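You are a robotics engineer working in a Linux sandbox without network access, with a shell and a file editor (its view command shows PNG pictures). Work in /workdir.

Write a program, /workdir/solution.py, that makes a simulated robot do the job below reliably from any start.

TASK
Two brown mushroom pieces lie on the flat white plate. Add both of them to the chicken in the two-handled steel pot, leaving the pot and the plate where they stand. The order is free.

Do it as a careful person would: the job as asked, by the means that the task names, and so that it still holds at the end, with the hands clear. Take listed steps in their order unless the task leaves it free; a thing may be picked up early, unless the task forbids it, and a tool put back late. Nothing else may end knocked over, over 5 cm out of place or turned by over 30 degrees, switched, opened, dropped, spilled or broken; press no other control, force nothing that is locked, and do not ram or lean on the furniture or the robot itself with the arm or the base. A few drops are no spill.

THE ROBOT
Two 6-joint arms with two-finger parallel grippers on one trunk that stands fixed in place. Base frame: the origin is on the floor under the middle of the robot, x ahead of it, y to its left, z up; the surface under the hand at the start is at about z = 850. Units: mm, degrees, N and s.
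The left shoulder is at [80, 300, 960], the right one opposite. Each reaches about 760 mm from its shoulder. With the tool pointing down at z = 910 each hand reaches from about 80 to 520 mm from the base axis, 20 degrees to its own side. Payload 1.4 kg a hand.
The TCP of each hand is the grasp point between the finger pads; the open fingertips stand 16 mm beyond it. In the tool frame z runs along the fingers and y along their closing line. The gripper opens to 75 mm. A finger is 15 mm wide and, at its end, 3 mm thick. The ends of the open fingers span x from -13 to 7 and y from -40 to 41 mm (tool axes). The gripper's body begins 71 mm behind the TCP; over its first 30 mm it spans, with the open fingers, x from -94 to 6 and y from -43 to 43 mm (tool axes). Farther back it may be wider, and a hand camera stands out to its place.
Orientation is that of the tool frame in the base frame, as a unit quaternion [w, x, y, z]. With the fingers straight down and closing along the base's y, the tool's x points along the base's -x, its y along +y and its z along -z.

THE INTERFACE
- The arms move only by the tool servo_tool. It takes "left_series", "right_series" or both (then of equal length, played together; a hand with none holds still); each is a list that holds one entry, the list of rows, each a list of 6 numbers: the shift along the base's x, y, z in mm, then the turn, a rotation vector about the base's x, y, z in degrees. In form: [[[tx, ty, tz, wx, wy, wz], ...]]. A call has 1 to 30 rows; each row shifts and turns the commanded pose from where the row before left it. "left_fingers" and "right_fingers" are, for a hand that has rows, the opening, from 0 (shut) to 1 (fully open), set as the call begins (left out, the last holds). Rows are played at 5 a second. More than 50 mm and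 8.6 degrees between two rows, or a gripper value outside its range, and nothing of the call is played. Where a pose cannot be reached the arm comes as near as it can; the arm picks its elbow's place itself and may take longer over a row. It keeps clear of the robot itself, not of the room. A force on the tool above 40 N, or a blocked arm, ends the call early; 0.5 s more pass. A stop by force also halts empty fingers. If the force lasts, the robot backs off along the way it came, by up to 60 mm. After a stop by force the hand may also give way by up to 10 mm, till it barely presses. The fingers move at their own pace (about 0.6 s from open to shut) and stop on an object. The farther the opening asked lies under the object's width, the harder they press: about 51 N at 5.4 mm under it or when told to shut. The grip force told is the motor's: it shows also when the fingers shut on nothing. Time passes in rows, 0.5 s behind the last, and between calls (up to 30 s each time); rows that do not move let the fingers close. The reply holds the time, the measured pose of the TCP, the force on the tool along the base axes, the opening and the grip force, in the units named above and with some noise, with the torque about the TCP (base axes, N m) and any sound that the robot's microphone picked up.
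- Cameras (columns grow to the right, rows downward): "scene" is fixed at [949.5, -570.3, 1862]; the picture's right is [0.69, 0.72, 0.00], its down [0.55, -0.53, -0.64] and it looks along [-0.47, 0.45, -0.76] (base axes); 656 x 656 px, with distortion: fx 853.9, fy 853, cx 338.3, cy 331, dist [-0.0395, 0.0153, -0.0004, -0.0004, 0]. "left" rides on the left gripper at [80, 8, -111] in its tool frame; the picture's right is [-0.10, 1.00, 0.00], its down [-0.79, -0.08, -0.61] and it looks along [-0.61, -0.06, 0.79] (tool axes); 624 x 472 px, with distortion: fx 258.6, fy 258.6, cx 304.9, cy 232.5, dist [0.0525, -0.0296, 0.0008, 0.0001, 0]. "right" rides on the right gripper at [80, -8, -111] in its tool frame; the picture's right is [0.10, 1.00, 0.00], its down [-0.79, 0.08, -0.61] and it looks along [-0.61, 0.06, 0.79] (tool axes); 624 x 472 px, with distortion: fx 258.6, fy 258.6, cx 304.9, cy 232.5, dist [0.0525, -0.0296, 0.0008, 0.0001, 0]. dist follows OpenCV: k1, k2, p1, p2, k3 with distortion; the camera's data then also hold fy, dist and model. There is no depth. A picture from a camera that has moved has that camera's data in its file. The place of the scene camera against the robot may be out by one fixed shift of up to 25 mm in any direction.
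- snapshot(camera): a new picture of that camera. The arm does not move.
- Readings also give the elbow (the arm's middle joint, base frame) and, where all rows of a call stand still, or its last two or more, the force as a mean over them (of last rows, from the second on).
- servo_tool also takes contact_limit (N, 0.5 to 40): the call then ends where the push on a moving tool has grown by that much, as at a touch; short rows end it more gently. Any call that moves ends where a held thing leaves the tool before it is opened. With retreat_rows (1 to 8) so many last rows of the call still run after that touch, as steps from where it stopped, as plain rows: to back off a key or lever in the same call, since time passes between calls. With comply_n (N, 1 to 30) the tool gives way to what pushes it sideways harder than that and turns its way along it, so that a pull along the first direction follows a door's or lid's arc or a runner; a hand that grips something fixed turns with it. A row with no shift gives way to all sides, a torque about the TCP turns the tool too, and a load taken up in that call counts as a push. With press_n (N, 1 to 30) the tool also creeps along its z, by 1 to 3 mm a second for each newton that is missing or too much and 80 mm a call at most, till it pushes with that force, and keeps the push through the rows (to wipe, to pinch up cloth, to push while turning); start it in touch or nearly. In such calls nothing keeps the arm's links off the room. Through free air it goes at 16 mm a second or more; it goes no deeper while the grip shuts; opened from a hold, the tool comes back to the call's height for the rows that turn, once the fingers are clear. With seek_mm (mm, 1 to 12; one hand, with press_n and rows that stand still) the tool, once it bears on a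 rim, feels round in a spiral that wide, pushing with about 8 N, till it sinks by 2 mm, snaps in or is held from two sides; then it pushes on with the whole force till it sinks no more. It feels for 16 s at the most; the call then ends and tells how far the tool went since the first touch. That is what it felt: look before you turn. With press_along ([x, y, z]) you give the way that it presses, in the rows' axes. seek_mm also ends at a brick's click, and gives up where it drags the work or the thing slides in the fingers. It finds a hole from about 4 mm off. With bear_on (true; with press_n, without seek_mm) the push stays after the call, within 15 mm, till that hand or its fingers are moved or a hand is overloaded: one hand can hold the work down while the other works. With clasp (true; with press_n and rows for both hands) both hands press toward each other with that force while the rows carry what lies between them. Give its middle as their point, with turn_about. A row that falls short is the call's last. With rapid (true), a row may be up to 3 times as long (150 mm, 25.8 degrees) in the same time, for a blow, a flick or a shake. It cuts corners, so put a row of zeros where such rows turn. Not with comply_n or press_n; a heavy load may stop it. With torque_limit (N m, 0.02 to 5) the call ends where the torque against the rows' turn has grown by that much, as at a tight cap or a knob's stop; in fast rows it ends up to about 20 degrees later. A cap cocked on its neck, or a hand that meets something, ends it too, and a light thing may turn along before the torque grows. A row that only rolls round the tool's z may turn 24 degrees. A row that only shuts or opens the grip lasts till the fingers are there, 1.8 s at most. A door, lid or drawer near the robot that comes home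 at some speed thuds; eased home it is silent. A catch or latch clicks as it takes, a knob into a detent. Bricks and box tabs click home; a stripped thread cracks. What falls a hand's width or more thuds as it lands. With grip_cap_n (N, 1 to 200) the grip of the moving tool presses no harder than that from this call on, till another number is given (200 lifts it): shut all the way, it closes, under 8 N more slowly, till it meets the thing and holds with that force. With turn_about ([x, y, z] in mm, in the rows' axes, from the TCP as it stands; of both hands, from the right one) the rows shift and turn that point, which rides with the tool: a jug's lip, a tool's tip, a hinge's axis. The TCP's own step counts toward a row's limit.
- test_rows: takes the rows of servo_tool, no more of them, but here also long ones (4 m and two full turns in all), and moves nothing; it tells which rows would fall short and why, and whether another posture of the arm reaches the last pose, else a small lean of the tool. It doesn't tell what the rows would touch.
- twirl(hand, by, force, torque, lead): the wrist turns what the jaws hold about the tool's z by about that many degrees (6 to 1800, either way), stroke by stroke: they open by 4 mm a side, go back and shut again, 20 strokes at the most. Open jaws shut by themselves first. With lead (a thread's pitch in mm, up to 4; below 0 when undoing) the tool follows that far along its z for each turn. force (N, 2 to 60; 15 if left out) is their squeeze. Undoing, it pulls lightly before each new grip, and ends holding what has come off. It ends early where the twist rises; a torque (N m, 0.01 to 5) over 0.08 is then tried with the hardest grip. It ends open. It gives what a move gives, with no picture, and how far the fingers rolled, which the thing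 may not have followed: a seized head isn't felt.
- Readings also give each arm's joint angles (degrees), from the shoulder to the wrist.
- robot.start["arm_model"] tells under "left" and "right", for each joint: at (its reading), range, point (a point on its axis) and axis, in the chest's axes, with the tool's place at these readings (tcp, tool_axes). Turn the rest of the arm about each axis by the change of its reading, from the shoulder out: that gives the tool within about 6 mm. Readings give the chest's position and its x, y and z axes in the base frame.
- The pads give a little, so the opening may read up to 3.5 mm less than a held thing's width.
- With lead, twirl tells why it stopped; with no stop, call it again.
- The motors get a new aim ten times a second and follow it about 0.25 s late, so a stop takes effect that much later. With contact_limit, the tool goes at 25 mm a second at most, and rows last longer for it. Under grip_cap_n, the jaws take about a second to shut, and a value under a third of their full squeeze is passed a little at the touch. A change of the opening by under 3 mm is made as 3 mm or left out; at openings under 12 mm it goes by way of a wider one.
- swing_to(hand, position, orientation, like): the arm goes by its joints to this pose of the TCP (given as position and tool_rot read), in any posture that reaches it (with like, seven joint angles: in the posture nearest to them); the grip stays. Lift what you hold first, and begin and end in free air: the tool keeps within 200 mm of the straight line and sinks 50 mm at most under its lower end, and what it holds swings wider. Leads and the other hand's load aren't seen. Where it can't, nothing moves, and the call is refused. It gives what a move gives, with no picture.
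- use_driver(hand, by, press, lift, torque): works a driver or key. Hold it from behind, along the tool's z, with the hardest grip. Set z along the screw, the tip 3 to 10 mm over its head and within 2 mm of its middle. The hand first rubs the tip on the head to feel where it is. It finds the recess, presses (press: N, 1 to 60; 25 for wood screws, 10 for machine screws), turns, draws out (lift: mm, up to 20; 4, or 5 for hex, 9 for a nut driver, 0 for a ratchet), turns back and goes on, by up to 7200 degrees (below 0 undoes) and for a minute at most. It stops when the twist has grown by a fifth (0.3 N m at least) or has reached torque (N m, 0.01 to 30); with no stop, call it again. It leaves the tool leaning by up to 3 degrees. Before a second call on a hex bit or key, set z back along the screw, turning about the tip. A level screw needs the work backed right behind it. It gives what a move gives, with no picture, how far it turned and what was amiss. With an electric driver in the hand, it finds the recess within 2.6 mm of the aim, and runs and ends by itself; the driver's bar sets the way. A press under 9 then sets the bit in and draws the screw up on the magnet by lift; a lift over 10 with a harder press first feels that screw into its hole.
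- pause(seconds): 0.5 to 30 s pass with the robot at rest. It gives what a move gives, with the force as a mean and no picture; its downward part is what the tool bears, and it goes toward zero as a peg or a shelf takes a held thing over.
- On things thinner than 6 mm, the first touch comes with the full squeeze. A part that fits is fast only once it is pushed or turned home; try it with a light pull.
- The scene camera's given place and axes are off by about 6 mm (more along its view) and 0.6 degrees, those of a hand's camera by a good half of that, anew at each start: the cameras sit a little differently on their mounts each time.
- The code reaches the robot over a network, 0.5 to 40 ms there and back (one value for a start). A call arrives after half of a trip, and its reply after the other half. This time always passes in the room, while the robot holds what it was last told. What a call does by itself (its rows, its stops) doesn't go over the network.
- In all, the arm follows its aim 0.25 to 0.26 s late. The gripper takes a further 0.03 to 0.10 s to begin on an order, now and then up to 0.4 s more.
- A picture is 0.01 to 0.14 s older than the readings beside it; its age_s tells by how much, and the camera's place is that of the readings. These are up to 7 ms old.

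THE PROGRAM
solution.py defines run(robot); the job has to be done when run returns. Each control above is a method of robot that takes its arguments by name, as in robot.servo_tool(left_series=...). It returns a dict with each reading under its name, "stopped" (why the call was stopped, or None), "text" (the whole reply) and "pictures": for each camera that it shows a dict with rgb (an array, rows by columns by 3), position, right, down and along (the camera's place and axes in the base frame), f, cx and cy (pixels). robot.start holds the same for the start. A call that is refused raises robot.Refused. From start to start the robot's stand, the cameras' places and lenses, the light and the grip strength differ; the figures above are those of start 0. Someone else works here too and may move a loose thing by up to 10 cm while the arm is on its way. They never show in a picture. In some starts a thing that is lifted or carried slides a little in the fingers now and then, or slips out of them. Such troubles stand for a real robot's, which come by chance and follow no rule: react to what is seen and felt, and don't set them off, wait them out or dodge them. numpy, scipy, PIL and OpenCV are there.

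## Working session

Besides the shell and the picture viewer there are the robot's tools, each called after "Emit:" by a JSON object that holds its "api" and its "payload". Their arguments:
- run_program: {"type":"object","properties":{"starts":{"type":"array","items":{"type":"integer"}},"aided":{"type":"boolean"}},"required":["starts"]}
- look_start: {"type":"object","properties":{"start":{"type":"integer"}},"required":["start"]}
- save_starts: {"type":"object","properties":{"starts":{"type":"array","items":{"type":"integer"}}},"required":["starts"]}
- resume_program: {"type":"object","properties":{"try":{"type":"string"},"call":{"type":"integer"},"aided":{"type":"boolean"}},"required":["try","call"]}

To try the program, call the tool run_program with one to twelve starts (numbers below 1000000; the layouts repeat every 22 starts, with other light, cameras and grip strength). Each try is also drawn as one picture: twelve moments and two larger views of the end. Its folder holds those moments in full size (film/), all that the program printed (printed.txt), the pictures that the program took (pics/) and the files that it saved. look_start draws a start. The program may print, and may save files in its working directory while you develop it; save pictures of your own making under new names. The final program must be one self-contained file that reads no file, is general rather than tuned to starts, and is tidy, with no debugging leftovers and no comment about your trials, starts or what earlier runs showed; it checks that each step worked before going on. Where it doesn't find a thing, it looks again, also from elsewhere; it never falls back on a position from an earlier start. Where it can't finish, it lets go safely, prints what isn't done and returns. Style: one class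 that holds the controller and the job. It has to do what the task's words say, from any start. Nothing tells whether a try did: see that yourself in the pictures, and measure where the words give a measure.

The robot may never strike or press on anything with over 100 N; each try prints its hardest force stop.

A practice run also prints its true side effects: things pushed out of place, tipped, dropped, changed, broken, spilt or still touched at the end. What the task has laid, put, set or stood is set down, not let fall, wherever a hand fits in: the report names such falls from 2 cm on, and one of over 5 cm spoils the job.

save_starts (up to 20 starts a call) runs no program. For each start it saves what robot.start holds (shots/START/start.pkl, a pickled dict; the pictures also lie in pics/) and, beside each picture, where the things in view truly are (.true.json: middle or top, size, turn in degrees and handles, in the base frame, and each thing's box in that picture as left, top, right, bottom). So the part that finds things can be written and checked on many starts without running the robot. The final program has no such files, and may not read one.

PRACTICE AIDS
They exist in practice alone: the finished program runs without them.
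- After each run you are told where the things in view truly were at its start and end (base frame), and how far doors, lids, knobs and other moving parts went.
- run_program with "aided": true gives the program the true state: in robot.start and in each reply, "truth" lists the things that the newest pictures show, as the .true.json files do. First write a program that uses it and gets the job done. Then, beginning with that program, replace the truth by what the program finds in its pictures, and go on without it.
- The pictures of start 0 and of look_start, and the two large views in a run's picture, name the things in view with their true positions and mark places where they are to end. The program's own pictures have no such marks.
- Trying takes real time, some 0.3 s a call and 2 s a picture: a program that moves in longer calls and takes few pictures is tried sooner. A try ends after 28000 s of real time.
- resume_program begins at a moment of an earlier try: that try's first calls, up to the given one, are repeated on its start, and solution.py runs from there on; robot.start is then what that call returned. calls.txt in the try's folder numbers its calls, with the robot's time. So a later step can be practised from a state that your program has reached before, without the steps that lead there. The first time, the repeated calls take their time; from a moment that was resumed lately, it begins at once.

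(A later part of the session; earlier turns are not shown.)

```bash
cd /workdir; grep -vE '^  (look|locate)' runs/024_start42/log.txt | awk '/^GRASP/{p=1} p' | grep -vE '\[ ?(-?[0-9.]+) +(27|29)\. ' | cut -c1-150 | head -100
```

```text
GRASP [470.1  90.5 861.8] [10. 30.  0.] area 574 risk 0.5 [-4.  -0.3 -2.5]
  t33.1 fingers 55.8 -> 55.6 0.0 tip [ 411.5   82.7 1019.8]
  t35.9 move [397.2  78.1 990.7] [10. 30.  0.] miss [-1.   2.7  3.2] [ 1.1 -0.4  0.8] F [-2.4 -5.1 -1.5] w 55.6 0.1
  t37.2 move [397.2  78.1 980.6] [10. 30.  0.] miss [-1.6 -0.1 -4.3] [-0.5  0.6  0.1] F [-0.2 -2.4 -0.7] w 55.6 0.0
GRASP [469.4  89.1 862.8] [10. 30.  0.] area 565 risk 0.2 [-4.  -0.2 -2.5]
  t38.5 fingers 52.7 -> 52.8 0.0 tip [395.3  77.6 975.2]
  t40.2 move [428.4  82.4 925.2] [10. 30.  0.] miss [-1.3  1.2  4.9] [ 0.1 -0.7 -0.3] F [-1.4 -1.1 -0.2] w 52.8 0.1
  t41.3 fingers 52.4 -> 52.8 0.1 tip [426.7  84.5 929.9]
  t42.8 move [450.1  85.8 886.4] [10. 30.  0.] miss [ 0.4 -1.2  0.3] [-0.2  0.3  0.4] F [-5.7 -5.8 -2.1] w 52.8 0.2
  t45.3 move [460.7  87.4 867.9] [10. 30.  0.] miss [-2.9  0.3  0.2] [-0.3  0.3  0. ] F [-5.9 -5.9 -0.5] w 52.8 0.1
  t47.0 move [465.1  88.6 859.7] [10.1 29.6 -0.2] miss [1.5 2.3 0.3] [ 0.2 -0.2 -0.3] F [-5.6 -4.8 -1.2] w 52.8 0.1
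LOWERED open [1.5 2.3 0.3] [-5.6 -4.8 -1.2] 52.8 0.1 early 0.0
  t48.3 fingers 50.3 -> 49.6 0.0 tip [467.6  91.9 858. ]
  t49.5 fingers 47.1 -> 46.8 0.1 tip [467.6  91.  859. ]
  t50.8 fingers 44.3 -> 43.6 0.0 tip [467.8  90.9 858.3]
  t51.5 fingers 41.1 -> 40.8 0.1 tip [467.7  91.1 858.4]
  t52.7 fingers 38.3 -> 37.6 0.1 tip [468.3  91.6 858.1]
  t53.5 fingers 35.1 -> 34.8 0.0 tip [467.8  90.3 858.6]
  t54.8 fingers 39.3 -> 39.6 0.1 tip [467.2  90.9 859. ]
  t56.1 fingers 37.1 -> 36.8 0.0 tip [467.6  90.5 859. ]
  t56.8 fingers 34.3 -> 33.6 0.0 tip [467.3  90.8 859. ]
  t57.7 fingers 38.1 -> 37.6 0.1 tip [467.4  90.6 859. ]
  t58.5 fingers 35.1 -> 34.8 0.1 tip [467.4  90.7 859.2]
  t59.7 fingers 32.3 -> 31.6 0.1 tip [467.5  90.6 858.9]
  t60.5 fingers 36.1 -> 35.6 0.1 tip [467.2  90.9 859. ]
  t61.2 fingers 33.1 -> 32.8 0.1 tip [467.5  90.6 859. ]
  t62.4 fingers 30.3 -> 30.0 1.9 tip [467.4  90.6 858.9]
  t65.2 fingers 34.5 -> 34.0 0.0 tip [467.2  90.8 858.9]
  t66.0 fingers 31.5 -> 31.2 0.2 tip [467.5  90.5 858.9]
  t67.4 fingers 28.7 -> 28.4 0.1 tip [467.3  90.8 858.9]
  t68.3 fingers 32.9 -> 32.4 0.0 tip [467.1  90.9 858.9]
  t69.5 fingers 29.9 -> 29.4 0.0 tip [467.   91.  858.8]
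  t70.8 fingers 26.9 -> 26.4 0.1 tip [467.4  90.6 858.8]
  t71.7 fingers 30.9 -> 30.4 0.1 tip [467.2  90.8 858.8]
  t73.0 fingers 27.9 -> 27.4 0.1 tip [467.1  90.9 858.8]
  t74.2 fingers 24.9 -> 24.6 0.9 tip [467.   91.  858.8]
  t77.2 fingers 29.1 -> 28.6 0.0 tip [467.4  90.6 858.9]
  t78.5 fingers 26.1 -> 25.6 0.1 tip [467.2  90.8 858.8]
  t79.2 fingers 23.1 -> 23.4 3.5 tip [467.1  90.9 858.8]
PINCH breadth 30.4 risk 0.1 w 23.4 f 3.5 off [ 2.   2.3 -0.9]
STOP RuntimeError('the arm was stopped: stopped in row 6 (right hand): the held thing left the tool; the commanded pose is now the measured one') | st
  t83.6 move [ 466.9   90.2 1004.9] [ 9.6 30.2  0.3] miss [ -0.4  -0.7 -10.1] [ 5.6 -5.7  1.2] F [ 1.  -0.6 -1.7] w 23.2 4.0
POT [ 611.5 -129.8  951.9] 95.7 unseen 0.37
SPOT [ 581.2 -100.6  912.8] [-30.3  29.1 -39.1] [20. 30.  0.] overhang 1.6 w 23.2
  t87.9 move [ 581.2 -100.6  989.9] [20. 30.  0.] miss [-2.1 -0.1 12.7] [ 1.7 -4.7  0.1] F [-2.6  0.3  0. ] w 23.2 3.2
  t90.4 move [ 580.5 -101.2  941.1] [20. 30.  0.] miss [-0.2 -0.2 -1.2] [-0.3  0.1  0.2] F [-5.1 -2.4 -1. ] w 23.2 3.3
  t92.7 move [ 580.4 -101.3  921. ] [20. 30.  0.] miss [-0.3 -0.4 -8.5] [-0.6  0.9  0.2] F [7.7 2.7 2.1] w 23.2 3.4
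LOWERED held [-0.3 -0.6 -0.7] [7.7 2.7 2.1] 23.2 3.4 early 0.0
  t93.9 fingers 27.2 -> 27.2 0.1 tip [ 579.9 -101.   911.9]
  t95.1 fingers 31.2 -> 31.2 0.1 tip [ 579.9 -101.4  911.7]
  t96.4 fingers 35.2 -> 35.2 0.1 tip [ 579.8 -101.2  911.7]
  t98.5 move [ 579.8 -101.2 1005.4] [20.4 28.8 -0.3] miss [-0.6 -1.7 -2.5] [ 2.6 -5.6 -0.3] F [9.4 3.6 2.7] w 35.2 0.1
  t99.5 fingers 4.0 -> 4.4 0.1 tip [ 579.2 -102.8 1011.3]
POT [ 611.1 -130.3  952.2] 95.9 unseen 0.36
POT [ 611.  -130.2  952.1] 95.9 unseen 0.36
GROWTH 13.5
  t123.9 fingers 75.0 -> 74.6 0.1 tip [ 499.4 -139.1 1044.5]
GRASP [470.8 148.4 862.8] [80. 38.  0.] area 390 risk 0.4 [ -1.5 -10.9  -2.5]
  t128.3 fingers 38.0 -> 37.6 0.1 tip [ 411.3   80.7 1017.5]
  t130.9 move [454.3  52.6 990.3] [80. 38.  0.] miss [-3.   4.4  0.6] [-0.6 -0.1  0.7] F [-5.9 -3.1 -3.2] w 37.6 0.0
  t132.3 move [454.3  52.6 970.7] [80. 38.  0.] miss [ -1.1   0.3 -11.7] [-1.1  1.1  0.2] F [5.  4.1 1.7] w 37.6 0.0
GRASP [472.  149.5 861.5] [80. 38.  0.] area 393 risk 0.4 [-0.1  2.  -2.5]
  t133.6 fingers 37.5 -> 37.6 0.1 tip [452.6  54.1 959.4]
  t135.4 move [463.9 106.  918.1] [80. 38.  0.] miss [ 1.5 -3.2 13.2] [ 1.3 -0.8  0. ] F [-3.5 -3.7 -0.7] w 37.6 0.1
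  t136.5 fingers 35.8 -> 34.6 0.0 tip [466.8 101.4 930.9]
  t138.0 move [467.4 126.2 883.2] [80. 38.  0.] miss [1.  1.5 0.7] [ 0.2 -0.3  0. ] F [-5.6 -5.3 -1.5] w 34.6 0.0
  t140.6 move [469.6 139.6 866.6] [80. 38.  0.] miss [-0.1  0.  -1.1] [-0.   0.1  0.1] F [-5.7 -5.1 -0.1] w 34.6 0.1
  t142.1 move [470.3 144.6 859.3] [80.1 38.   0.1] miss [1.3 0.8 1.8] [ 0.3 -0.1  0. ] F [ 3.2  2.  -0.1] w 34.6 0.1
LOWERED open [1.3 0.8 1.8] [ 3.2  2.  -0.1] 34.6 0.1 early 0.0
  t142.9 fingers 32.1 -> 31.6 0.0 tip [471.2 145.5 858.4]
  t144.1 fingers 29.1 -> 28.6 0.2 tip [471.2 145.4 857.9]
  t145.4 fingers 26.1 -> 25.6 0.5 tip [471.1 145.4 857.9]
  t148.2 fingers 23.1 -> 22.6 0.1 tip [471.1 145.5 857.8]
  t149.4 fingers 20.1 -> 19.6 0.0 tip [471.1 145.5 857.8]
  t150.4 fingers 24.1 -> 23.6 0.1 tip [471.1 145.5 857.8]
  t151.1 fingers 21.1 -> 20.6 0.0 tip [471.  145.6 857.8]
  t152.3 fingers 18.1 -> 17.6 0.0 tip [471.  145.6 857.8]
  t153.1 fingers 22.1 -> 22.6 0.1 tip [470.9 145.7 857.8]
  t154.3 fingers 20.1 -> 19.6 0.1 tip [470.8 145.5 858. ]
  t155.6 fingers 17.1 -> 16.6 0.0 tip [470.9 145.5 858.4]
  t156.9 fingers 21.1 -> 20.6 0.0 tip [471.6 144.6 858.5]
  t158.2 fingers 18.1 -> 17.6 0.0 tip [471.4 144.7 858. ]
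  t159.4 fingers 15.1 -> 14.6 0.7 tip [471.6 145.  858. ]
  t162.4 fingers 19.1 -> 18.6 0.2 tip [471.4 145.3 858.1]
  t163.2 fingers 16.1 -> 15.6 0.0 tip [471.3 145.4 858.2]
  t163.9 fingers 13.1 -> 13.4 2.9 tip [471.3 145.5 858.2]
PINCH breadth 13.2 risk 0.2 w 13.4 f 2.9 off [ 1.1  0.9 -1.1]
  t166.1 move [471.3 145.5 908.2] [79.8 38.1  0.1] miss [-0.5  0.4 -4.2] [ 0.6 -0.7  0. ] F [-0.2 -0.7  0.1] w 13.4 3.8
POT [ 610.1 -130.   952.6] 95.9 unseen 0.36
SPOT [ 601.7 -160.7  915.6] [ -8.4 -30.6 -37. ] [15. 34. -0.] overhang 1.4 w 13.4
  t170.2 move [ 470.9  145.9 1005.6] [80.3 38.8 -0.5] miss [-2.9 -2.7 -5.8] [ 6.2 -4.9 -2.3] F [2.4 1.2 0.3] w 13.4 3.5
  t173.9 move [ 601.7 -160.7  990.6] [15. 34. -0.] miss [-1.2  3.2 10.5] [-0.  -1.7  0.4] F [-9.9 -3.2 -4.2] w 13.4 3.6
  t178.6 move [ 601.7 -160.7  943.5] [15. 34. -0.] miss [ 0.3 -0.2 -6.5] [-0.4  1.  -0.3] F [5.6 1.8 1.9] w 13.2 3.2
  t180.9 move [ 601.7 -160.9  921.8] [15. 34. -0.] miss [-0.6 -1.4 -4.5] [-0.4  0.7 -0.2] F [7.3 1.9 2.2] w 13.2 3.5
LOWERED held [-0.5 -1.6  1.7] [7.3 1.9 2.2] 13.2 3.5 early 0.0
  t183.0 fingers 17.2 -> 17.2 0.1 tip [ 600.5 -161.1  916.7]
  t184.2 fingers 21.2 -> 21.2 0.1 tip [ 600.5 -161.3  916.7]
  t184.9 fingers 25.2 -> 25.2 0.0 tip [ 600.5 -161.1  916.7]
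  t187.1 move [ 600.5 -161.1 1005.6] [15.  33.1 -0.1] miss [ 1.4 -0.8  1.5] [ 0.7 -2.7 -0.2] F [-0.7 -0.6 -1. ] w 25.2 0.1
  t188.1 fingers 4.0 -> 4.6 0.1 tip [ 602.5 -161.7 1012.4]
```

```bash
cd /workdir && for s in 33 31 37 38 39 40 41; do echo "== $s"; grep -E '^(PINCH|LOWERED|STOP|GROWTH)' runs/024_start$s/log.txt | cut -c1-100; done
```

```text
== 33
LOWERED open [-1.4 -1.1  0. ] [-5.7 -5.5 -0.9] 54.0 0.1 early 0.0
PINCH breadth 30.1 risk 0.2 w 29.6 f 2.3 off [ 2.1  2.4 -0.9]
LOWERED held [-0.1  0.6  1.4] [3.2 1.4 0.2] 29.6 2.4 early 0.0
GROWTH 16.5
LOWERED open [ 0.1 -0.7  0.7] [-6.2 -5.  -0.8] 35.7 0.1 early 0.0
PINCH breadth 12.7 risk 0.2 w 13.1 f 2.9 off [ 0.1  0.4 -0.9]
LOWERED held [1.3 1.1 4.7] [-6.4 -2.6 -1.3] 13.1 3.1 early 4.7
GROWTH 10.5
== 31
LOWERED open [-1.  -1.1  0.3] [-5.  -6.  -0.2] 36.0 0.0 early 0.0
PINCH breadth 14.1 risk 0.3 w 14.4 f 2.9 off [-1.4  2.2  0.5]
LOWERED held [ 0.2 -0.2 -2.9] [5.7 2.3 1.1] 14.4 2.5 early 0.0
GROWTH 18.0
LOWERED open [0.1 0.9 2. ] [-3.1 -3.7  0.8] 53.0 0.1 early 0.0
PINCH breadth 30.9 risk 0.2 w 29.4 f 2.6 off [2.2 2.3 0.9]
LOWERED held [-0.2 -0.4  0.4] [ 4.2  1.6 -0.2] 29.4 2.3 early 0.0
GROWTH 13.5
== 37
LOWERED open [-0.9 -0.3 -0.9] [-2.9 -1.5  0. ] 35.9 0.1 early 0.0
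PINCH breadth 12.7 risk 0.3 w 13.5 f 3.2 off [-0.6  2.1 -0.7]
LOWERED held [ 1.2 -0.2 -0.7] [7.2 1.7 0.4] 13.5 2.9 early 0.0
GROWTH 21.8
LOWERED open [-1.1  0.3 -0.1] [-1.9 -1.   1.2] 53.0 0.1 early 0.0
PINCH breadth 31.1 risk 0.1 w 29.1 f 4.5 off [ 1.2  0.4 -1.1]
LOWERED held [ 0.4 -0.5  1.8] [4.4 0.7 0.6] 29.1 5.0 early 0.0
GROWTH 17.2
== 38
LOWERED open [-0.1  1.3 -0.1] [2.1 0.4 2.8] 36.5 0.1 early 0.0
PINCH breadth 13.7 risk 0.2 w 14.1 f 3.3 off [0.2 2.4 0.4]
LOWERED held [-1.3 -1.6  0.4] [6.4 3.5 0.3] 14.1 3.0 early 0.0
GROWTH 12.0
LOWERED open [-0.5 -1.2 -1.1] [-4.5 -4.8 -0.1] 51.9 0.0 early 0.0
PINCH breadth 30.6 risk 0.1 w 29.8 f 3.3 off [ 1.7  1.  -1. ]
LOWERED held [-0.3 -0.4  1. ] [-0.9 -0.3 -1.4] 29.8 3.0 early 0.0
GROWTH 21.0
== 39
LOWERED open [ 0.2 -1.5  2.8] [-2.2 -2.   0.3] 35.8 0.1 early 2.6
PINCH breadth 13.8 risk 0.3 w 13.4 f 5.2 off [-0.3 -0.3  2.3]
STOP RuntimeError('the arm was stopped: stopped in row 9 (right hand): the held thing left the tool;
LOWERED held [ 2.  -0.   0.2] [2.5 0.4 1.1] 13.2 3.0 early 0.0
GROWTH 11.2
LOWERED open [ 0.3 -0.8  1. ] [-6.4 -7.3 -0.6] 51.5 0.1 early 0.0
PINCH breadth 30.3 risk 0.2 w 28.8 f 4.7 off [1.9 0.4 0.4]
STOP RuntimeError('the arm was stopped: stopped in row 10 (right hand): the held thing left the tool
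LOWERED held [ 1.1 -1.1  1.1] [5.4 1.8 2.6] 28.6 3.0 early 2.2
GROWTH 23.2
== 40
LOWERED open [1.  0.4 0.2] [-3.1 -1.7  0.4] 52.5 0.1 early 0.0
PINCH breadth 30.7 risk 0.1 w 28.4 f 3.2 off [ 4.3  1.2 -0.2]
LOWERED held [ 0.2  0.9 -1.9] [-3.8 -0.4 -1.8] 28.4 3.2 early 0.0
GROWTH 18.0
LOWERED open [-0.  -1.1 -1.4] [-6.3 -5.6  0.1] 37.0 0.0 early 0.0
PINCH breadth 13.5 risk 0.2 w 13.5 f 2.1 off [ 0.4  1.6 -1.6]
LOWERED held [-0.4 -2.   1.2] [5.5 3.6 1.9] 13.5 2.2 early 0.0
GROWTH 11.2
== 41
LOWERED open [1.6 0.9 0.4] [-6.8 -5.5 -0.8] 36.0 0.2 early 0.0
PINCH breadth 13.0 risk 0.3 w 14.6 f 2.2 off [1.7 3.1 0.7]
LOWERED held [-0.3 -0.7 -0.4] [7.  2.3 2. ] 14.6 2.9 early 0.0
GROWTH 15.0
LOWERED open [0.6 1.  0.6] [-5.6 -4.6 -1.7] 54.8 0.0 early 0.0
PINCH breadth 30.7 risk 0.1 w 29.8 f 3.8 off [ 0.9  1.7 -0.5]
LOWERED held [2.5 1.1 8.7] [-3.3 -1.4 -1. ] 29.8 3.7 early 4.3
GROWTH 16.5
```

```bash
cd /workdir && sed -n 36,82p runs/024_start42/calls.txt | cut -c1-150; printf 'def run(robot):\n    s = robot.start\n    print(s["time"], s["right_gripper_width"], s["right_finger_force"])\n    robot.snapshot(camera="right")\n' > solution.py
```

```text
36 50.8 s servo_tool
37 51.5 s servo_tool
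38 52.7 s servo_tool
39 53.5 s servo_tool
40 54.8 s servo_tool
41 56.1 s servo_tool
42 56.8 s servo_tool
43 57.7 s servo_tool
44 58.5 s servo_tool
45 59.7 s servo_tool
46 60.5 s servo_tool
47 61.2 s servo_tool
48 62.4 s servo_tool
49 63.5 s pause
50 64.5 s pause
51 65.2 s servo_tool
52 66.0 s servo_tool
53 67.4 s servo_tool
54 68.3 s servo_tool
55 69.5 s servo_tool
56 70.8 s servo_tool
57 71.7 s servo_tool
58 73.0 s servo_tool
59 74.2 s servo_tool
60 75.2 s pause
61 76.3 s pause
62 77.2 s servo_tool
63 78.5 s servo_tool
64 79.2 s servo_tool
65 81.5 s servo_tool
66 83.6 s servo_tool
67 87.9 s servo_tool
68 88.0 s snapshot
69 90.4 s servo_tool
70 90.5 s snapshot
71 92.7 s servo_tool
72 93.9 s servo_tool
73 95.1 s servo_tool
74 96.4 s servo_tool
75 98.5 s servo_tool
76 99.5 s servo_tool
77 99.5 s snapshot
78 102.0 s servo_tool
79 102.1 s snapshot
80 104.8 s servo_tool
81 104.8 s snapshot
82 107.3 s servo_tool
```

Emit:
{"api": "resume_program", "payload": {"try": "runs/024_start42", "call": 52}}

```text
start 42: the program ran to its end; ended at 66 s after 1 calls; force stops 0; side effects: mushroom is still touched; picture: runs/025_start42/film.png
truly, at the start (base frame, mm): mushroom piece middle [471.0, 149.0, 863.0], turned -90.0 degrees; mushroom piece middle [468.0, 90.0, 862.0], turned -90.0 degrees; side plate middle [470.0, 120.0, 860.0], turned -90.0 degrees; chicken piece middle [538.0, -167.0, 908.0], turned -98.0 degrees; chicken piece middle [573.0, -193.0, 904.0], turned -151.0 degrees; chicken piece middle [551.0, -152.0, 866.0], turned -69.0 degrees; chicken piece middle [561.0, -141.0, 897.0], turned -84.0 degrees; chicken piece middle [597.0, -161.0, 890.0], turned -140.0 degrees; chicken piece middle [549.0, -104.0, 869.0], turned -114.0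 degrees; chicken piece middle [535.0, -94.0, 892.0], turned -123.0 degrees; ginger slice middle [588.0, -128.0, 889.0], turned -93.0 degrees; chicken piece middle [639.0, -200.0, 892.0], turned -156.0 degrees; chicken piece middle [634.0, -191.0, 866.0], turned 20.0 degrees; chicken piece middle [575.0, -104.0, 896.0], turned -60.0 degrees; ginger slice middle [611.0, -138.0, 903.0], turned -1.0 degrees; chicken piece middle [592.0, -114.0, 869.0], turned -128.0 degrees
truly, at the end (base frame, mm): mushroom piece middle [471.0, 149.0, 863.0], turned -90.0 degrees; mushroom piece middle [468.0, 90.0, 862.0], turned -90.0 degrees; side plate middle [470.0, 120.0, 860.0], turned -90.0 degrees; chicken piece middle [566.0, -76.0, 892.0], turned -133.0 degrees; chicken piece middle [535.0, -94.0, 892.0], turned -123.0 degrees; chicken piece middle [586.0, -70.0, 869.0], turned -162.0 degrees; chicken piece middle [595.0, -68.0, 896.0], turned -69.0 degrees; chicken piece middle [549.0, -104.0, 869.0], turned -114.0 degrees; trivet middle [675.0, 150.0, 859.0], turned -90.0 degrees; chicken piece middle [575.0, -104.0, 896.0], turned -60.0 degrees; chicken piece middle [636.0, -71.0, 874.0], turned 156.0 degrees; chicken piece middle [615.0, -83.0, 910.0], turned -97.0 degrees; chicken piece middle [592.0, -114.0, 869.0], turned -128.0 degrees; ginger slice middle [588.0, -128.0, 889.0], turned -93.0 degrees; chicken piece middle [561.0, -141.0, 897.0], turned -84.0 degrees; chicken piece middle [650.0, -82.0, 910.0], turned -112.0 degrees
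66.0 31.2 1.0
```

Emit:
{"api": "resume_program", "payload": {"try": "runs/024_start42", "call": 53}}

```text
start 42: the program ran to its end; ended at 67 s after 1 calls; force stops 0; side effects: mushroom broken; picture: runs/026_start42/film.png
truly, at the start (base frame, mm): mushroom piece middle [471.0, 149.0, 863.0], turned -90.0 degrees; mushroom piece middle [468.0, 90.0, 862.0], turned -90.0 degrees; side plate middle [470.0, 120.0, 860.0], turned -90.0 degrees; chicken piece middle [538.0, -167.0, 908.0], turned -98.0 degrees; chicken piece middle [573.0, -193.0, 904.0], turned -151.0 degrees; chicken piece middle [551.0, -152.0, 866.0], turned -69.0 degrees; chicken piece middle [561.0, -141.0, 897.0], turned -84.0 degrees; chicken piece middle [597.0, -161.0, 890.0], turned -140.0 degrees; chicken piece middle [549.0, -104.0, 869.0], turned -114.0 degrees; chicken piece middle [535.0, -94.0, 892.0], turned -123.0 degrees; ginger slice middle [588.0, -128.0, 889.0], turned -93.0 degrees; chicken piece middle [639.0, -200.0, 892.0], turned -156.0 degrees; chicken piece middle [634.0, -191.0, 866.0], turned 20.0 degrees; chicken piece middle [575.0, -104.0, 896.0], turned -60.0 degrees; ginger slice middle [611.0, -138.0, 903.0], turned -1.0 degrees; chicken piece middle [592.0, -114.0, 869.0], turned -128.0 degrees
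truly, at the end (base frame, mm): mushroom piece middle [471.0, 149.0, 863.0], turned -90.0 degrees; mushroom piece middle [469.0, 90.0, 862.0], turned -91.0 degrees; side plate middle [470.0, 120.0, 860.0], turned -90.0 degrees; chicken piece middle [566.0, -76.0, 892.0], turned -133.0 degrees; chicken piece middle [535.0, -94.0, 892.0], turned -123.0 degrees; chicken piece middle [586.0, -70.0, 869.0], turned -162.0 degrees; chicken piece middle [595.0, -68.0, 896.0], turned -69.0 degrees; chicken piece middle [549.0, -104.0, 869.0], turned -114.0 degrees; trivet middle [675.0, 150.0, 859.0], turned -90.0 degrees; chicken piece middle [575.0, -104.0, 896.0], turned -60.0 degrees; chicken piece middle [636.0, -71.0, 874.0], turned 156.0 degrees; chicken piece middle [615.0, -83.0, 910.0], turned -97.0 degrees; chicken piece middle [592.0, -114.0, 869.0], turned -128.0 degrees; ginger slice middle [588.0, -128.0, 889.0], turned -93.0 degrees; chicken piece middle [561.0, -141.0, 897.0], turned -84.0 degrees; chicken piece middle [650.0, -82.0, 910.0], turned -112.0 degrees
67.4 28.4 0.2
```

Emit:
{"api": "resume_program", "payload": {"try": "runs/024_start42", "call": 66}}

```text
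start 42: the program ran to its end; ended at 83 s after 1 calls; force stops 0; side effects: mushroom broken; mushroom is still touched; picture: runs/027_start42/film.png
truly, at the start (base frame, mm): mushroom piece middle [471.0, 149.0, 863.0], turned -90.0 degrees; mushroom piece middle [468.0, 90.0, 862.0], turned -90.0 degrees; side plate middle [470.0, 120.0, 860.0], turned -90.0 degrees; chicken piece middle [538.0, -167.0, 908.0], turned -98.0 degrees; chicken piece middle [573.0, -193.0, 904.0], turned -151.0 degrees; chicken piece middle [551.0, -152.0, 866.0], turned -69.0 degrees; chicken piece middle [561.0, -141.0, 897.0], turned -84.0 degrees; chicken piece middle [597.0, -161.0, 890.0], turned -140.0 degrees; chicken piece middle [549.0, -104.0, 869.0], turned -114.0 degrees; chicken piece middle [535.0, -94.0, 892.0], turned -123.0 degrees; ginger slice middle [588.0, -128.0, 889.0], turned -93.0 degrees; chicken piece middle [639.0, -200.0, 892.0], turned -156.0 degrees; chicken piece middle [634.0, -191.0, 866.0], turned 20.0 degrees; chicken piece middle [575.0, -104.0, 896.0], turned -60.0 degrees; ginger slice middle [611.0, -138.0, 903.0], turned -1.0 degrees; chicken piece middle [592.0, -114.0, 869.0], turned -128.0 degrees
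truly, at the end (base frame, mm): mushroom piece middle [471.0, 149.0, 863.0], turned -90.0 degrees; mushroom piece middle [469.0, 89.0, 939.0], turned -91.0 degrees; side plate middle [470.0, 120.0, 860.0], turned -90.0 degrees; chicken piece middle [566.0, -76.0, 892.0], turned -133.0 degrees; chicken piece middle [535.0, -94.0, 892.0], turned -123.0 degrees; chicken piece middle [595.0, -68.0, 896.0], turned -69.0 degrees; chicken piece middle [586.0, -70.0, 869.0], turned -162.0 degrees; chicken piece middle [549.0, -104.0, 869.0], turned -114.0 degrees; chicken piece middle [575.0, -104.0, 896.0], turned -60.0 degrees; chicken piece middle [615.0, -83.0, 910.0], turned -97.0 degrees; trivet middle [675.0, 150.0, 859.0], turned -90.0 degrees; chicken piece middle [636.0, -71.0, 874.0], turned 156.0 degrees; chicken piece middle [650.0, -82.0, 910.0], turned -112.0 degrees; chicken piece middle [592.0, -114.0, 869.0], turned -128.0 degrees; ginger slice middle [588.0, -128.0, 889.0], turned -93.0 degrees; chicken piece middle [561.0, -141.0, 897.0], turned -84.0 degrees
82.5 23.4 3.7
```

```bash
cd /workdir && for d in runs/00* runs/01[0-7]*; do echo "$d cap:$(grep -o 'grip_cap_n=[^,)]*' $d/solution.py | sort -u | tr '\n' ' ') lines:$(wc -l < $d/solution.py) calls:$(wc -l < $d/calls.txt)"; done; for d in runs/00[6-9]* runs/01[0-4]*; do if [ $(wc -l < $d/solution.py) -lt 60 ]; then echo "== $d"; head -c 700 $d/printed.txt; fi; done
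```

```text
runs/003_start2 cap: lines:40 calls:55
runs/004_start0 cap: lines:39 calls:46
runs/004_start1 cap: lines:39 calls:46
runs/004_start11 cap: lines:39 calls:46
runs/004_start14 cap: lines:39 calls:46
runs/004_start20 cap: lines:39 calls:46
runs/004_start7 cap: lines:39 calls:46
runs/005_start0 cap:grip_cap_n=self.GRIP_N  lines:796 calls:147
runs/006_start1 cap:grip_cap_n=self.GRIP_N  lines:805 calls:110
runs/006_start2 cap:grip_cap_n=self.GRIP_N  lines:805 calls:110
runs/006_start3 cap:grip_cap_n=self.GRIP_N  lines:805 calls:113
runs/006_start4 cap:grip_cap_n=self.GRIP_N  lines:805 calls:107
runs/006_start5 cap:grip_cap_n=self.GRIP_N  lines:805 calls:151
runs/006_start6 cap:grip_cap_n=self.GRIP_N  lines:805 calls:106
runs/007_start1 cap:grip_cap_n=cap  lines:12 calls:94
runs/008_start3 cap:grip_cap_n=cap  lines:12 calls:94
runs/009_start1 cap:grip_cap_n=200  lines:16 calls:85
runs/010_start3 cap:grip_cap_n=200  lines:16 calls:65
runs/011_start1 cap:grip_cap_n=200 grip_cap_n=cap  lines:12 calls:133
runs/012_start1 cap:grip_cap_n=1 grip_cap_n=2 grip_cap_n=200 grip_cap_n=4 grip_cap_n=7  lines:26 calls:261
runs/013_start1 cap:grip_cap_n=200  lines:24 calls:139
runs/014_start3 cap:grip_cap_n=200  lines:23 calls:52
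runs/015_start1 cap:grip_cap_n=200  lines:18 calls:87
runs/016_start1 cap:grip_cap_n=200  lines:18 calls:87
runs/017_start1 cap:grip_cap_n=200  lines:18 calls:89
== runs/007_start1
start 106.2 w 38.4 f 0.0 [472.3  91.  875.2] None
pre 108.0 w 22.4 f 0.0 [473.3  93.  874.9] None
cap1 109.3 w 13.8 f 1.7 [473.7  93.4 876.2] None

right_position: [473.7, 93.4, 876.2]
right_tool_rot: [0.192, -0.633, 0.73, 0.17]
right_force: [-4.4, -4.8, -0.9]
right_mean force: [-6.15, -5.4, -0.15]
right_ft_torque: [0.01, -0.01, 0.05]
right_gripper_width: 13.8
right_finger_force: 1.7
right_joint angles: [40.5, 65.3, 0.0, 29.3, 62.5, 70.6, -37.4]
right_elbow: [257.0, -131.0, 1069.9]
right joints allow a turn about the tool's z of: [10.0, -80.0]
chest position: [0.1, 0.1, 960.0]
chest axes: [[1.0, 0.0, 0.0], [0.0, 1.0, 0.0], [0.0, 0.0, 1.0]]
    110.3 w 13.8 f 2.1 [473.7  93.4 876.2] None
    == runs/008_start3
start 109.0 w 39.1 f 0.0 [420.1 143.6 874. ] None
pre 114.7 w 32.2 f 1.1 [419.7 143.9 874.3] None
cap1 120.4 w 28.3 f 0.1 [419.6 144.3 874.2] None

right_position: [419.6, 144.3, 874.2]
right_tool_rot: [0.178, -0.655, 0.711, 0.184]
right_force: [3.0, 2.3, 3.1]
right_mean force: [3.63, 3.07, 3.28]
right_ft_torque: [-0.04, 0.05, -0.01]
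right_gripper_width: 28.3
right_finger_force: 0.1
right_joint angles: [47.9, 65.7, 0.0, 29.1, 61.9, 71.2, -33.4]
right_elbow: [235.2, -107.2, 1068.9]
right joints allow a turn about the tool's z of: [10.0, -80.0]
chest position: [-0.1, 0.1, 960.0]
chest axes: [[1.0, 0.0, 0.0], [0.0, 1.0, 0.0], [0.0, 0.0, 1.0]]
    121.4 w 28.3 f 0.5 [419.6 144.3 874.2] None
    == runs/009_start1
start 106.2 w 38.4 f 0.0 [472.3  91.  875.2] None
to 18.4 107.2 w 18.6 f 0.0 [473.   91.5 875.2] None
to 17.4 109.1 w 17.6 f 0.0 [473.4  92.4 875.7] None
to 16.4 111.0 w 16.6 f 0.0 [473.6  92.7 876. ] None
to 15.4 113.5 w 15.7 f 0.3 [474.   93.4 874.6] None
to 14.4 115.6 w 13.4 f 7.5 [473.8  93.7 875. ] None
    116.6 w 13.4 f 6.9 [473.6  93.8 874.6] None
    117.6 w 13.4 f 7.5 [473.6  93.8 874.6] None
    118.6 w 13.4 f 7.1 [473.6  93.8 874.6] None
lift 119.7 w 13.4 f 7.5 [473.7  91.1 899.1] None
shake 121.1 w 13.4 f 7.3 [471.6  90.4 901.1] None
down 122.1 w 13.4 f 7.5 [470.2  91.3 874.7] stopped in row 3 (right hand): the force on the tool passed its limit at 40 N (the readings are from af== runs/010_start3
start 45.2 w 50.9 f 0.0 [415.6  84.1 873.6] None
to 30.9 46.1 w 31.0 f 0.0 [415.4  84.9 873.7] None
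to 29.9 48.6 w 30.1 f 0.1 [415.6  84.3 873.9] None
to 28.9 50.8 w 29.0 f 0.0 [415.6  84.3 873.9] None
to 27.9 52.4 w 28.1 f 0.0 [415.6  84.3 873.9] None
to 26.9 55.0 w 26.6 f 0.0 [416.3  85.5 876.5] None
to 25.9 56.7 w 25.6 f 0.0 [416.   85.8 876.5] None
to 24.9 58.8 w 24.7 f 0.0 [416.1  85.7 876.4] None
to 23.9 61.0 w 23.6 f 0.0 [416.1  85.7 876.4] None
to 22.9 62.9 w 22.7 f 0.1 [416.1  85.7 876.4] None
to 21.9 64.5 w 22.0 f 0.7 [416.2  85.7 876.4] None
to 20.9 66.7 w 19.8 f 2.4 [416.6  86.4 877.3] None
to 19.9 68.1 w 20.0 f 1.1 [416.3  86.2 877.3] None
to 18.9 70.9 w 18.7 f 0.0 [417.7  87.2 == runs/011_start1
[24: 1.0s w23.4 f0.0]
cap 2 [14.5: 1.1s w14.1 f2.3] (w14.1 f3.3) [28: 0.9s w28.2 f0.0]
cap 2 [14.5: 1.3s w13.8 f4.1] (w13.8 f4.3) [22: 0.7s w21.8 f0.0]
cap 2 [14.5: 1.1s w13.4 f5.2] (w13.4 f5.4) [28: 0.9s w27.5 f0.0]
cap 2 [13.5: 1.3s w13.4 f5.6] (w13.4 f4.7) [28: 0.9s w27.5 f0.1]
cap 2 [13.5: 1.4s w13.4 f5.5] (w13.4 f5.3) [22: 1.0s w22.4 f0.1]
cap 2 [13.5: 0.9s w13.8 f2.5] (w13.8 f2.3) [28: 0.9s w27.8 f0.1]
cap 2 [13.5: 1.3s w13.4 f4.1] (w13.4 f4.5) [22: 0.7s w21.8 f0.2]
cap 3 [13.5: 0.9s w13.8 f4.8] (w13.8 f4.2) [28: 0.9s w27.8 f0.1]
cap 3 [13.5: 2.3s w13.4 f0.1] (w13.4 f0.0) [22: 0.9s w21.8 f0.0]
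cap 3 [13.5: 1.1s w11.5 f0.1] (w11.5 f0.2) [28: 0.7s w27.5 f0.0]
cap 3 [13.5: 1.7s w11.5 f0.1== runs/012_start1
== runs/013_start1
== runs/014_start3
```

```bash
cd /workdir && cat > solution.py <<'E'
import numpy as np
def run(robot):
    def f(o,**k): return robot.servo_tool(right_series=[[[0]*6]],right_fingers=o/75,**k)
    for goal in np.arange(31.0,27.0,-0.3):
        f(goal+7); f(goal+3.02); s=f(goal)
        r=[s['right_finger_force']]+[robot.pause(seconds=0.5)['right_finger_force'] for _ in range(4)]
        print(round(goal,1),s['right_gripper_width'],r,round(np.mean(r),2))
E
```

```text
(no output)
```

Emit:
{"api": "resume_program", "payload": {"try": "runs/024_start42", "call": 52}}

```text
start 42: the program ran to its end; ended at 166 s after 98 calls; force stops 0; side effects: mushroom broken; picture: runs/028_start42/film.png
truly, at the start (base frame, mm): mushroom piece middle [471.0, 149.0, 863.0], turned -90.0 degrees; mushroom piece middle [468.0, 90.0, 862.0], turned -90.0 degrees; side plate middle [470.0, 120.0, 860.0], turned -90.0 degrees; chicken piece middle [538.0, -167.0, 908.0], turned -98.0 degrees; chicken piece middle [573.0, -193.0, 904.0], turned -151.0 degrees; chicken piece middle [551.0, -152.0, 866.0], turned -69.0 degrees; chicken piece middle [561.0, -141.0, 897.0], turned -84.0 degrees; chicken piece middle [597.0, -161.0, 890.0], turned -140.0 degrees; chicken piece middle [549.0, -104.0, 869.0], turned -114.0 degrees; chicken piece middle [535.0, -94.0, 892.0], turned -123.0 degrees; ginger slice middle [588.0, -128.0, 889.0], turned -93.0 degrees; chicken piece middle [639.0, -200.0, 892.0], turned -156.0 degrees; chicken piece middle [634.0, -191.0, 866.0], turned 20.0 degrees; chicken piece middle [575.0,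 -104.0, 896.0], turned -60.0 degrees; ginger slice middle [611.0, -138.0, 903.0], turned -1.0 degrees; chicken piece middle [592.0, -114.0, 869.0], turned -128.0 degrees
truly, at the end (base frame, mm): mushroom piece middle [471.0, 149.0, 863.0], turned -90.0 degrees; mushroom piece middle [469.0, 89.0, 862.0], turned -91.0 degrees; side plate middle [470.0, 120.0, 860.0], turned -90.0 degrees; chicken piece middle [566.0, -76.0, 892.0], turned -133.0 degrees; chicken piece middle [535.0, -94.0, 892.0], turned -123.0 degrees; chicken piece middle [586.0, -70.0, 869.0], turned -162.0 degrees; chicken piece middle [595.0, -68.0, 896.0], turned -69.0 degrees; chicken piece middle [549.0, -104.0, 869.0], turned -114.0 degrees; trivet middle [675.0, 150.0, 859.0], turned -90.0 degrees; chicken piece middle [575.0, -104.0, 896.0], turned -60.0 degrees; chicken piece middle [636.0, -71.0, 874.0], turned 156.0 degrees; chicken piece middle [615.0, -83.0, 910.0], turned -97.0 degrees; chicken piece middle [592.0, -114.0, 869.0], turned -128.0 degrees; ginger slice middle [588.0, -128.0, 889.0], turned -93.0 degrees; chicken piece middle [561.0, -141.0, 897.0], turned -84.0 degrees; chicken piece middle [650.0, -82.0, 910.0], turned -112.0 degrees
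31.0 31.2 [0.3, 0.2, 0.3, 0.1, 0.7] 0.32
30.7 30.4 [0.8, 1.3, 1.1, 1.2, 0.9] 1.06
30.4 30.4 [0.0, 0.0, 0.0, 0.1, 0.2] 0.06
30.1 30.4 [0.1, 0.0, 0.2, 0.0, 0.0] 0.06
29.8 29.4 [0.1, 0.0, 0.1, 0.0, 0.0] 0.04
29.5 29.4 [0.1, 0.1, 0.2, 0.1, 0.0] 0.1
29.2 29.4 [0.0, 0.0, 0.0, 0.1, 0.0] 0.02
28.9 28.4 [0.1, 0.2, 0.0, 0.1, 0.1] 0.1
28.6 28.4 [0.1, 0.0, 0.1, 0.1, 0.0] 0.06
28.3 28.4 [0.0, 0.1, 0.1, 0.1, 0.0] 0.06
28.0 28.4 [0.0, 0.0, 0.1, 0.1, 0.0] 0.04
27.7 27.4 [0.0, 0.1, 0.2, 0.0, 0.1] 0.08
27.4 27.4 [0.0, 0.1, 0.1, 0.2, 0.1] 0.1
27.1 27.4 [0.2, 0.2, 0.1, 0.0, 0.1] 0.12
```

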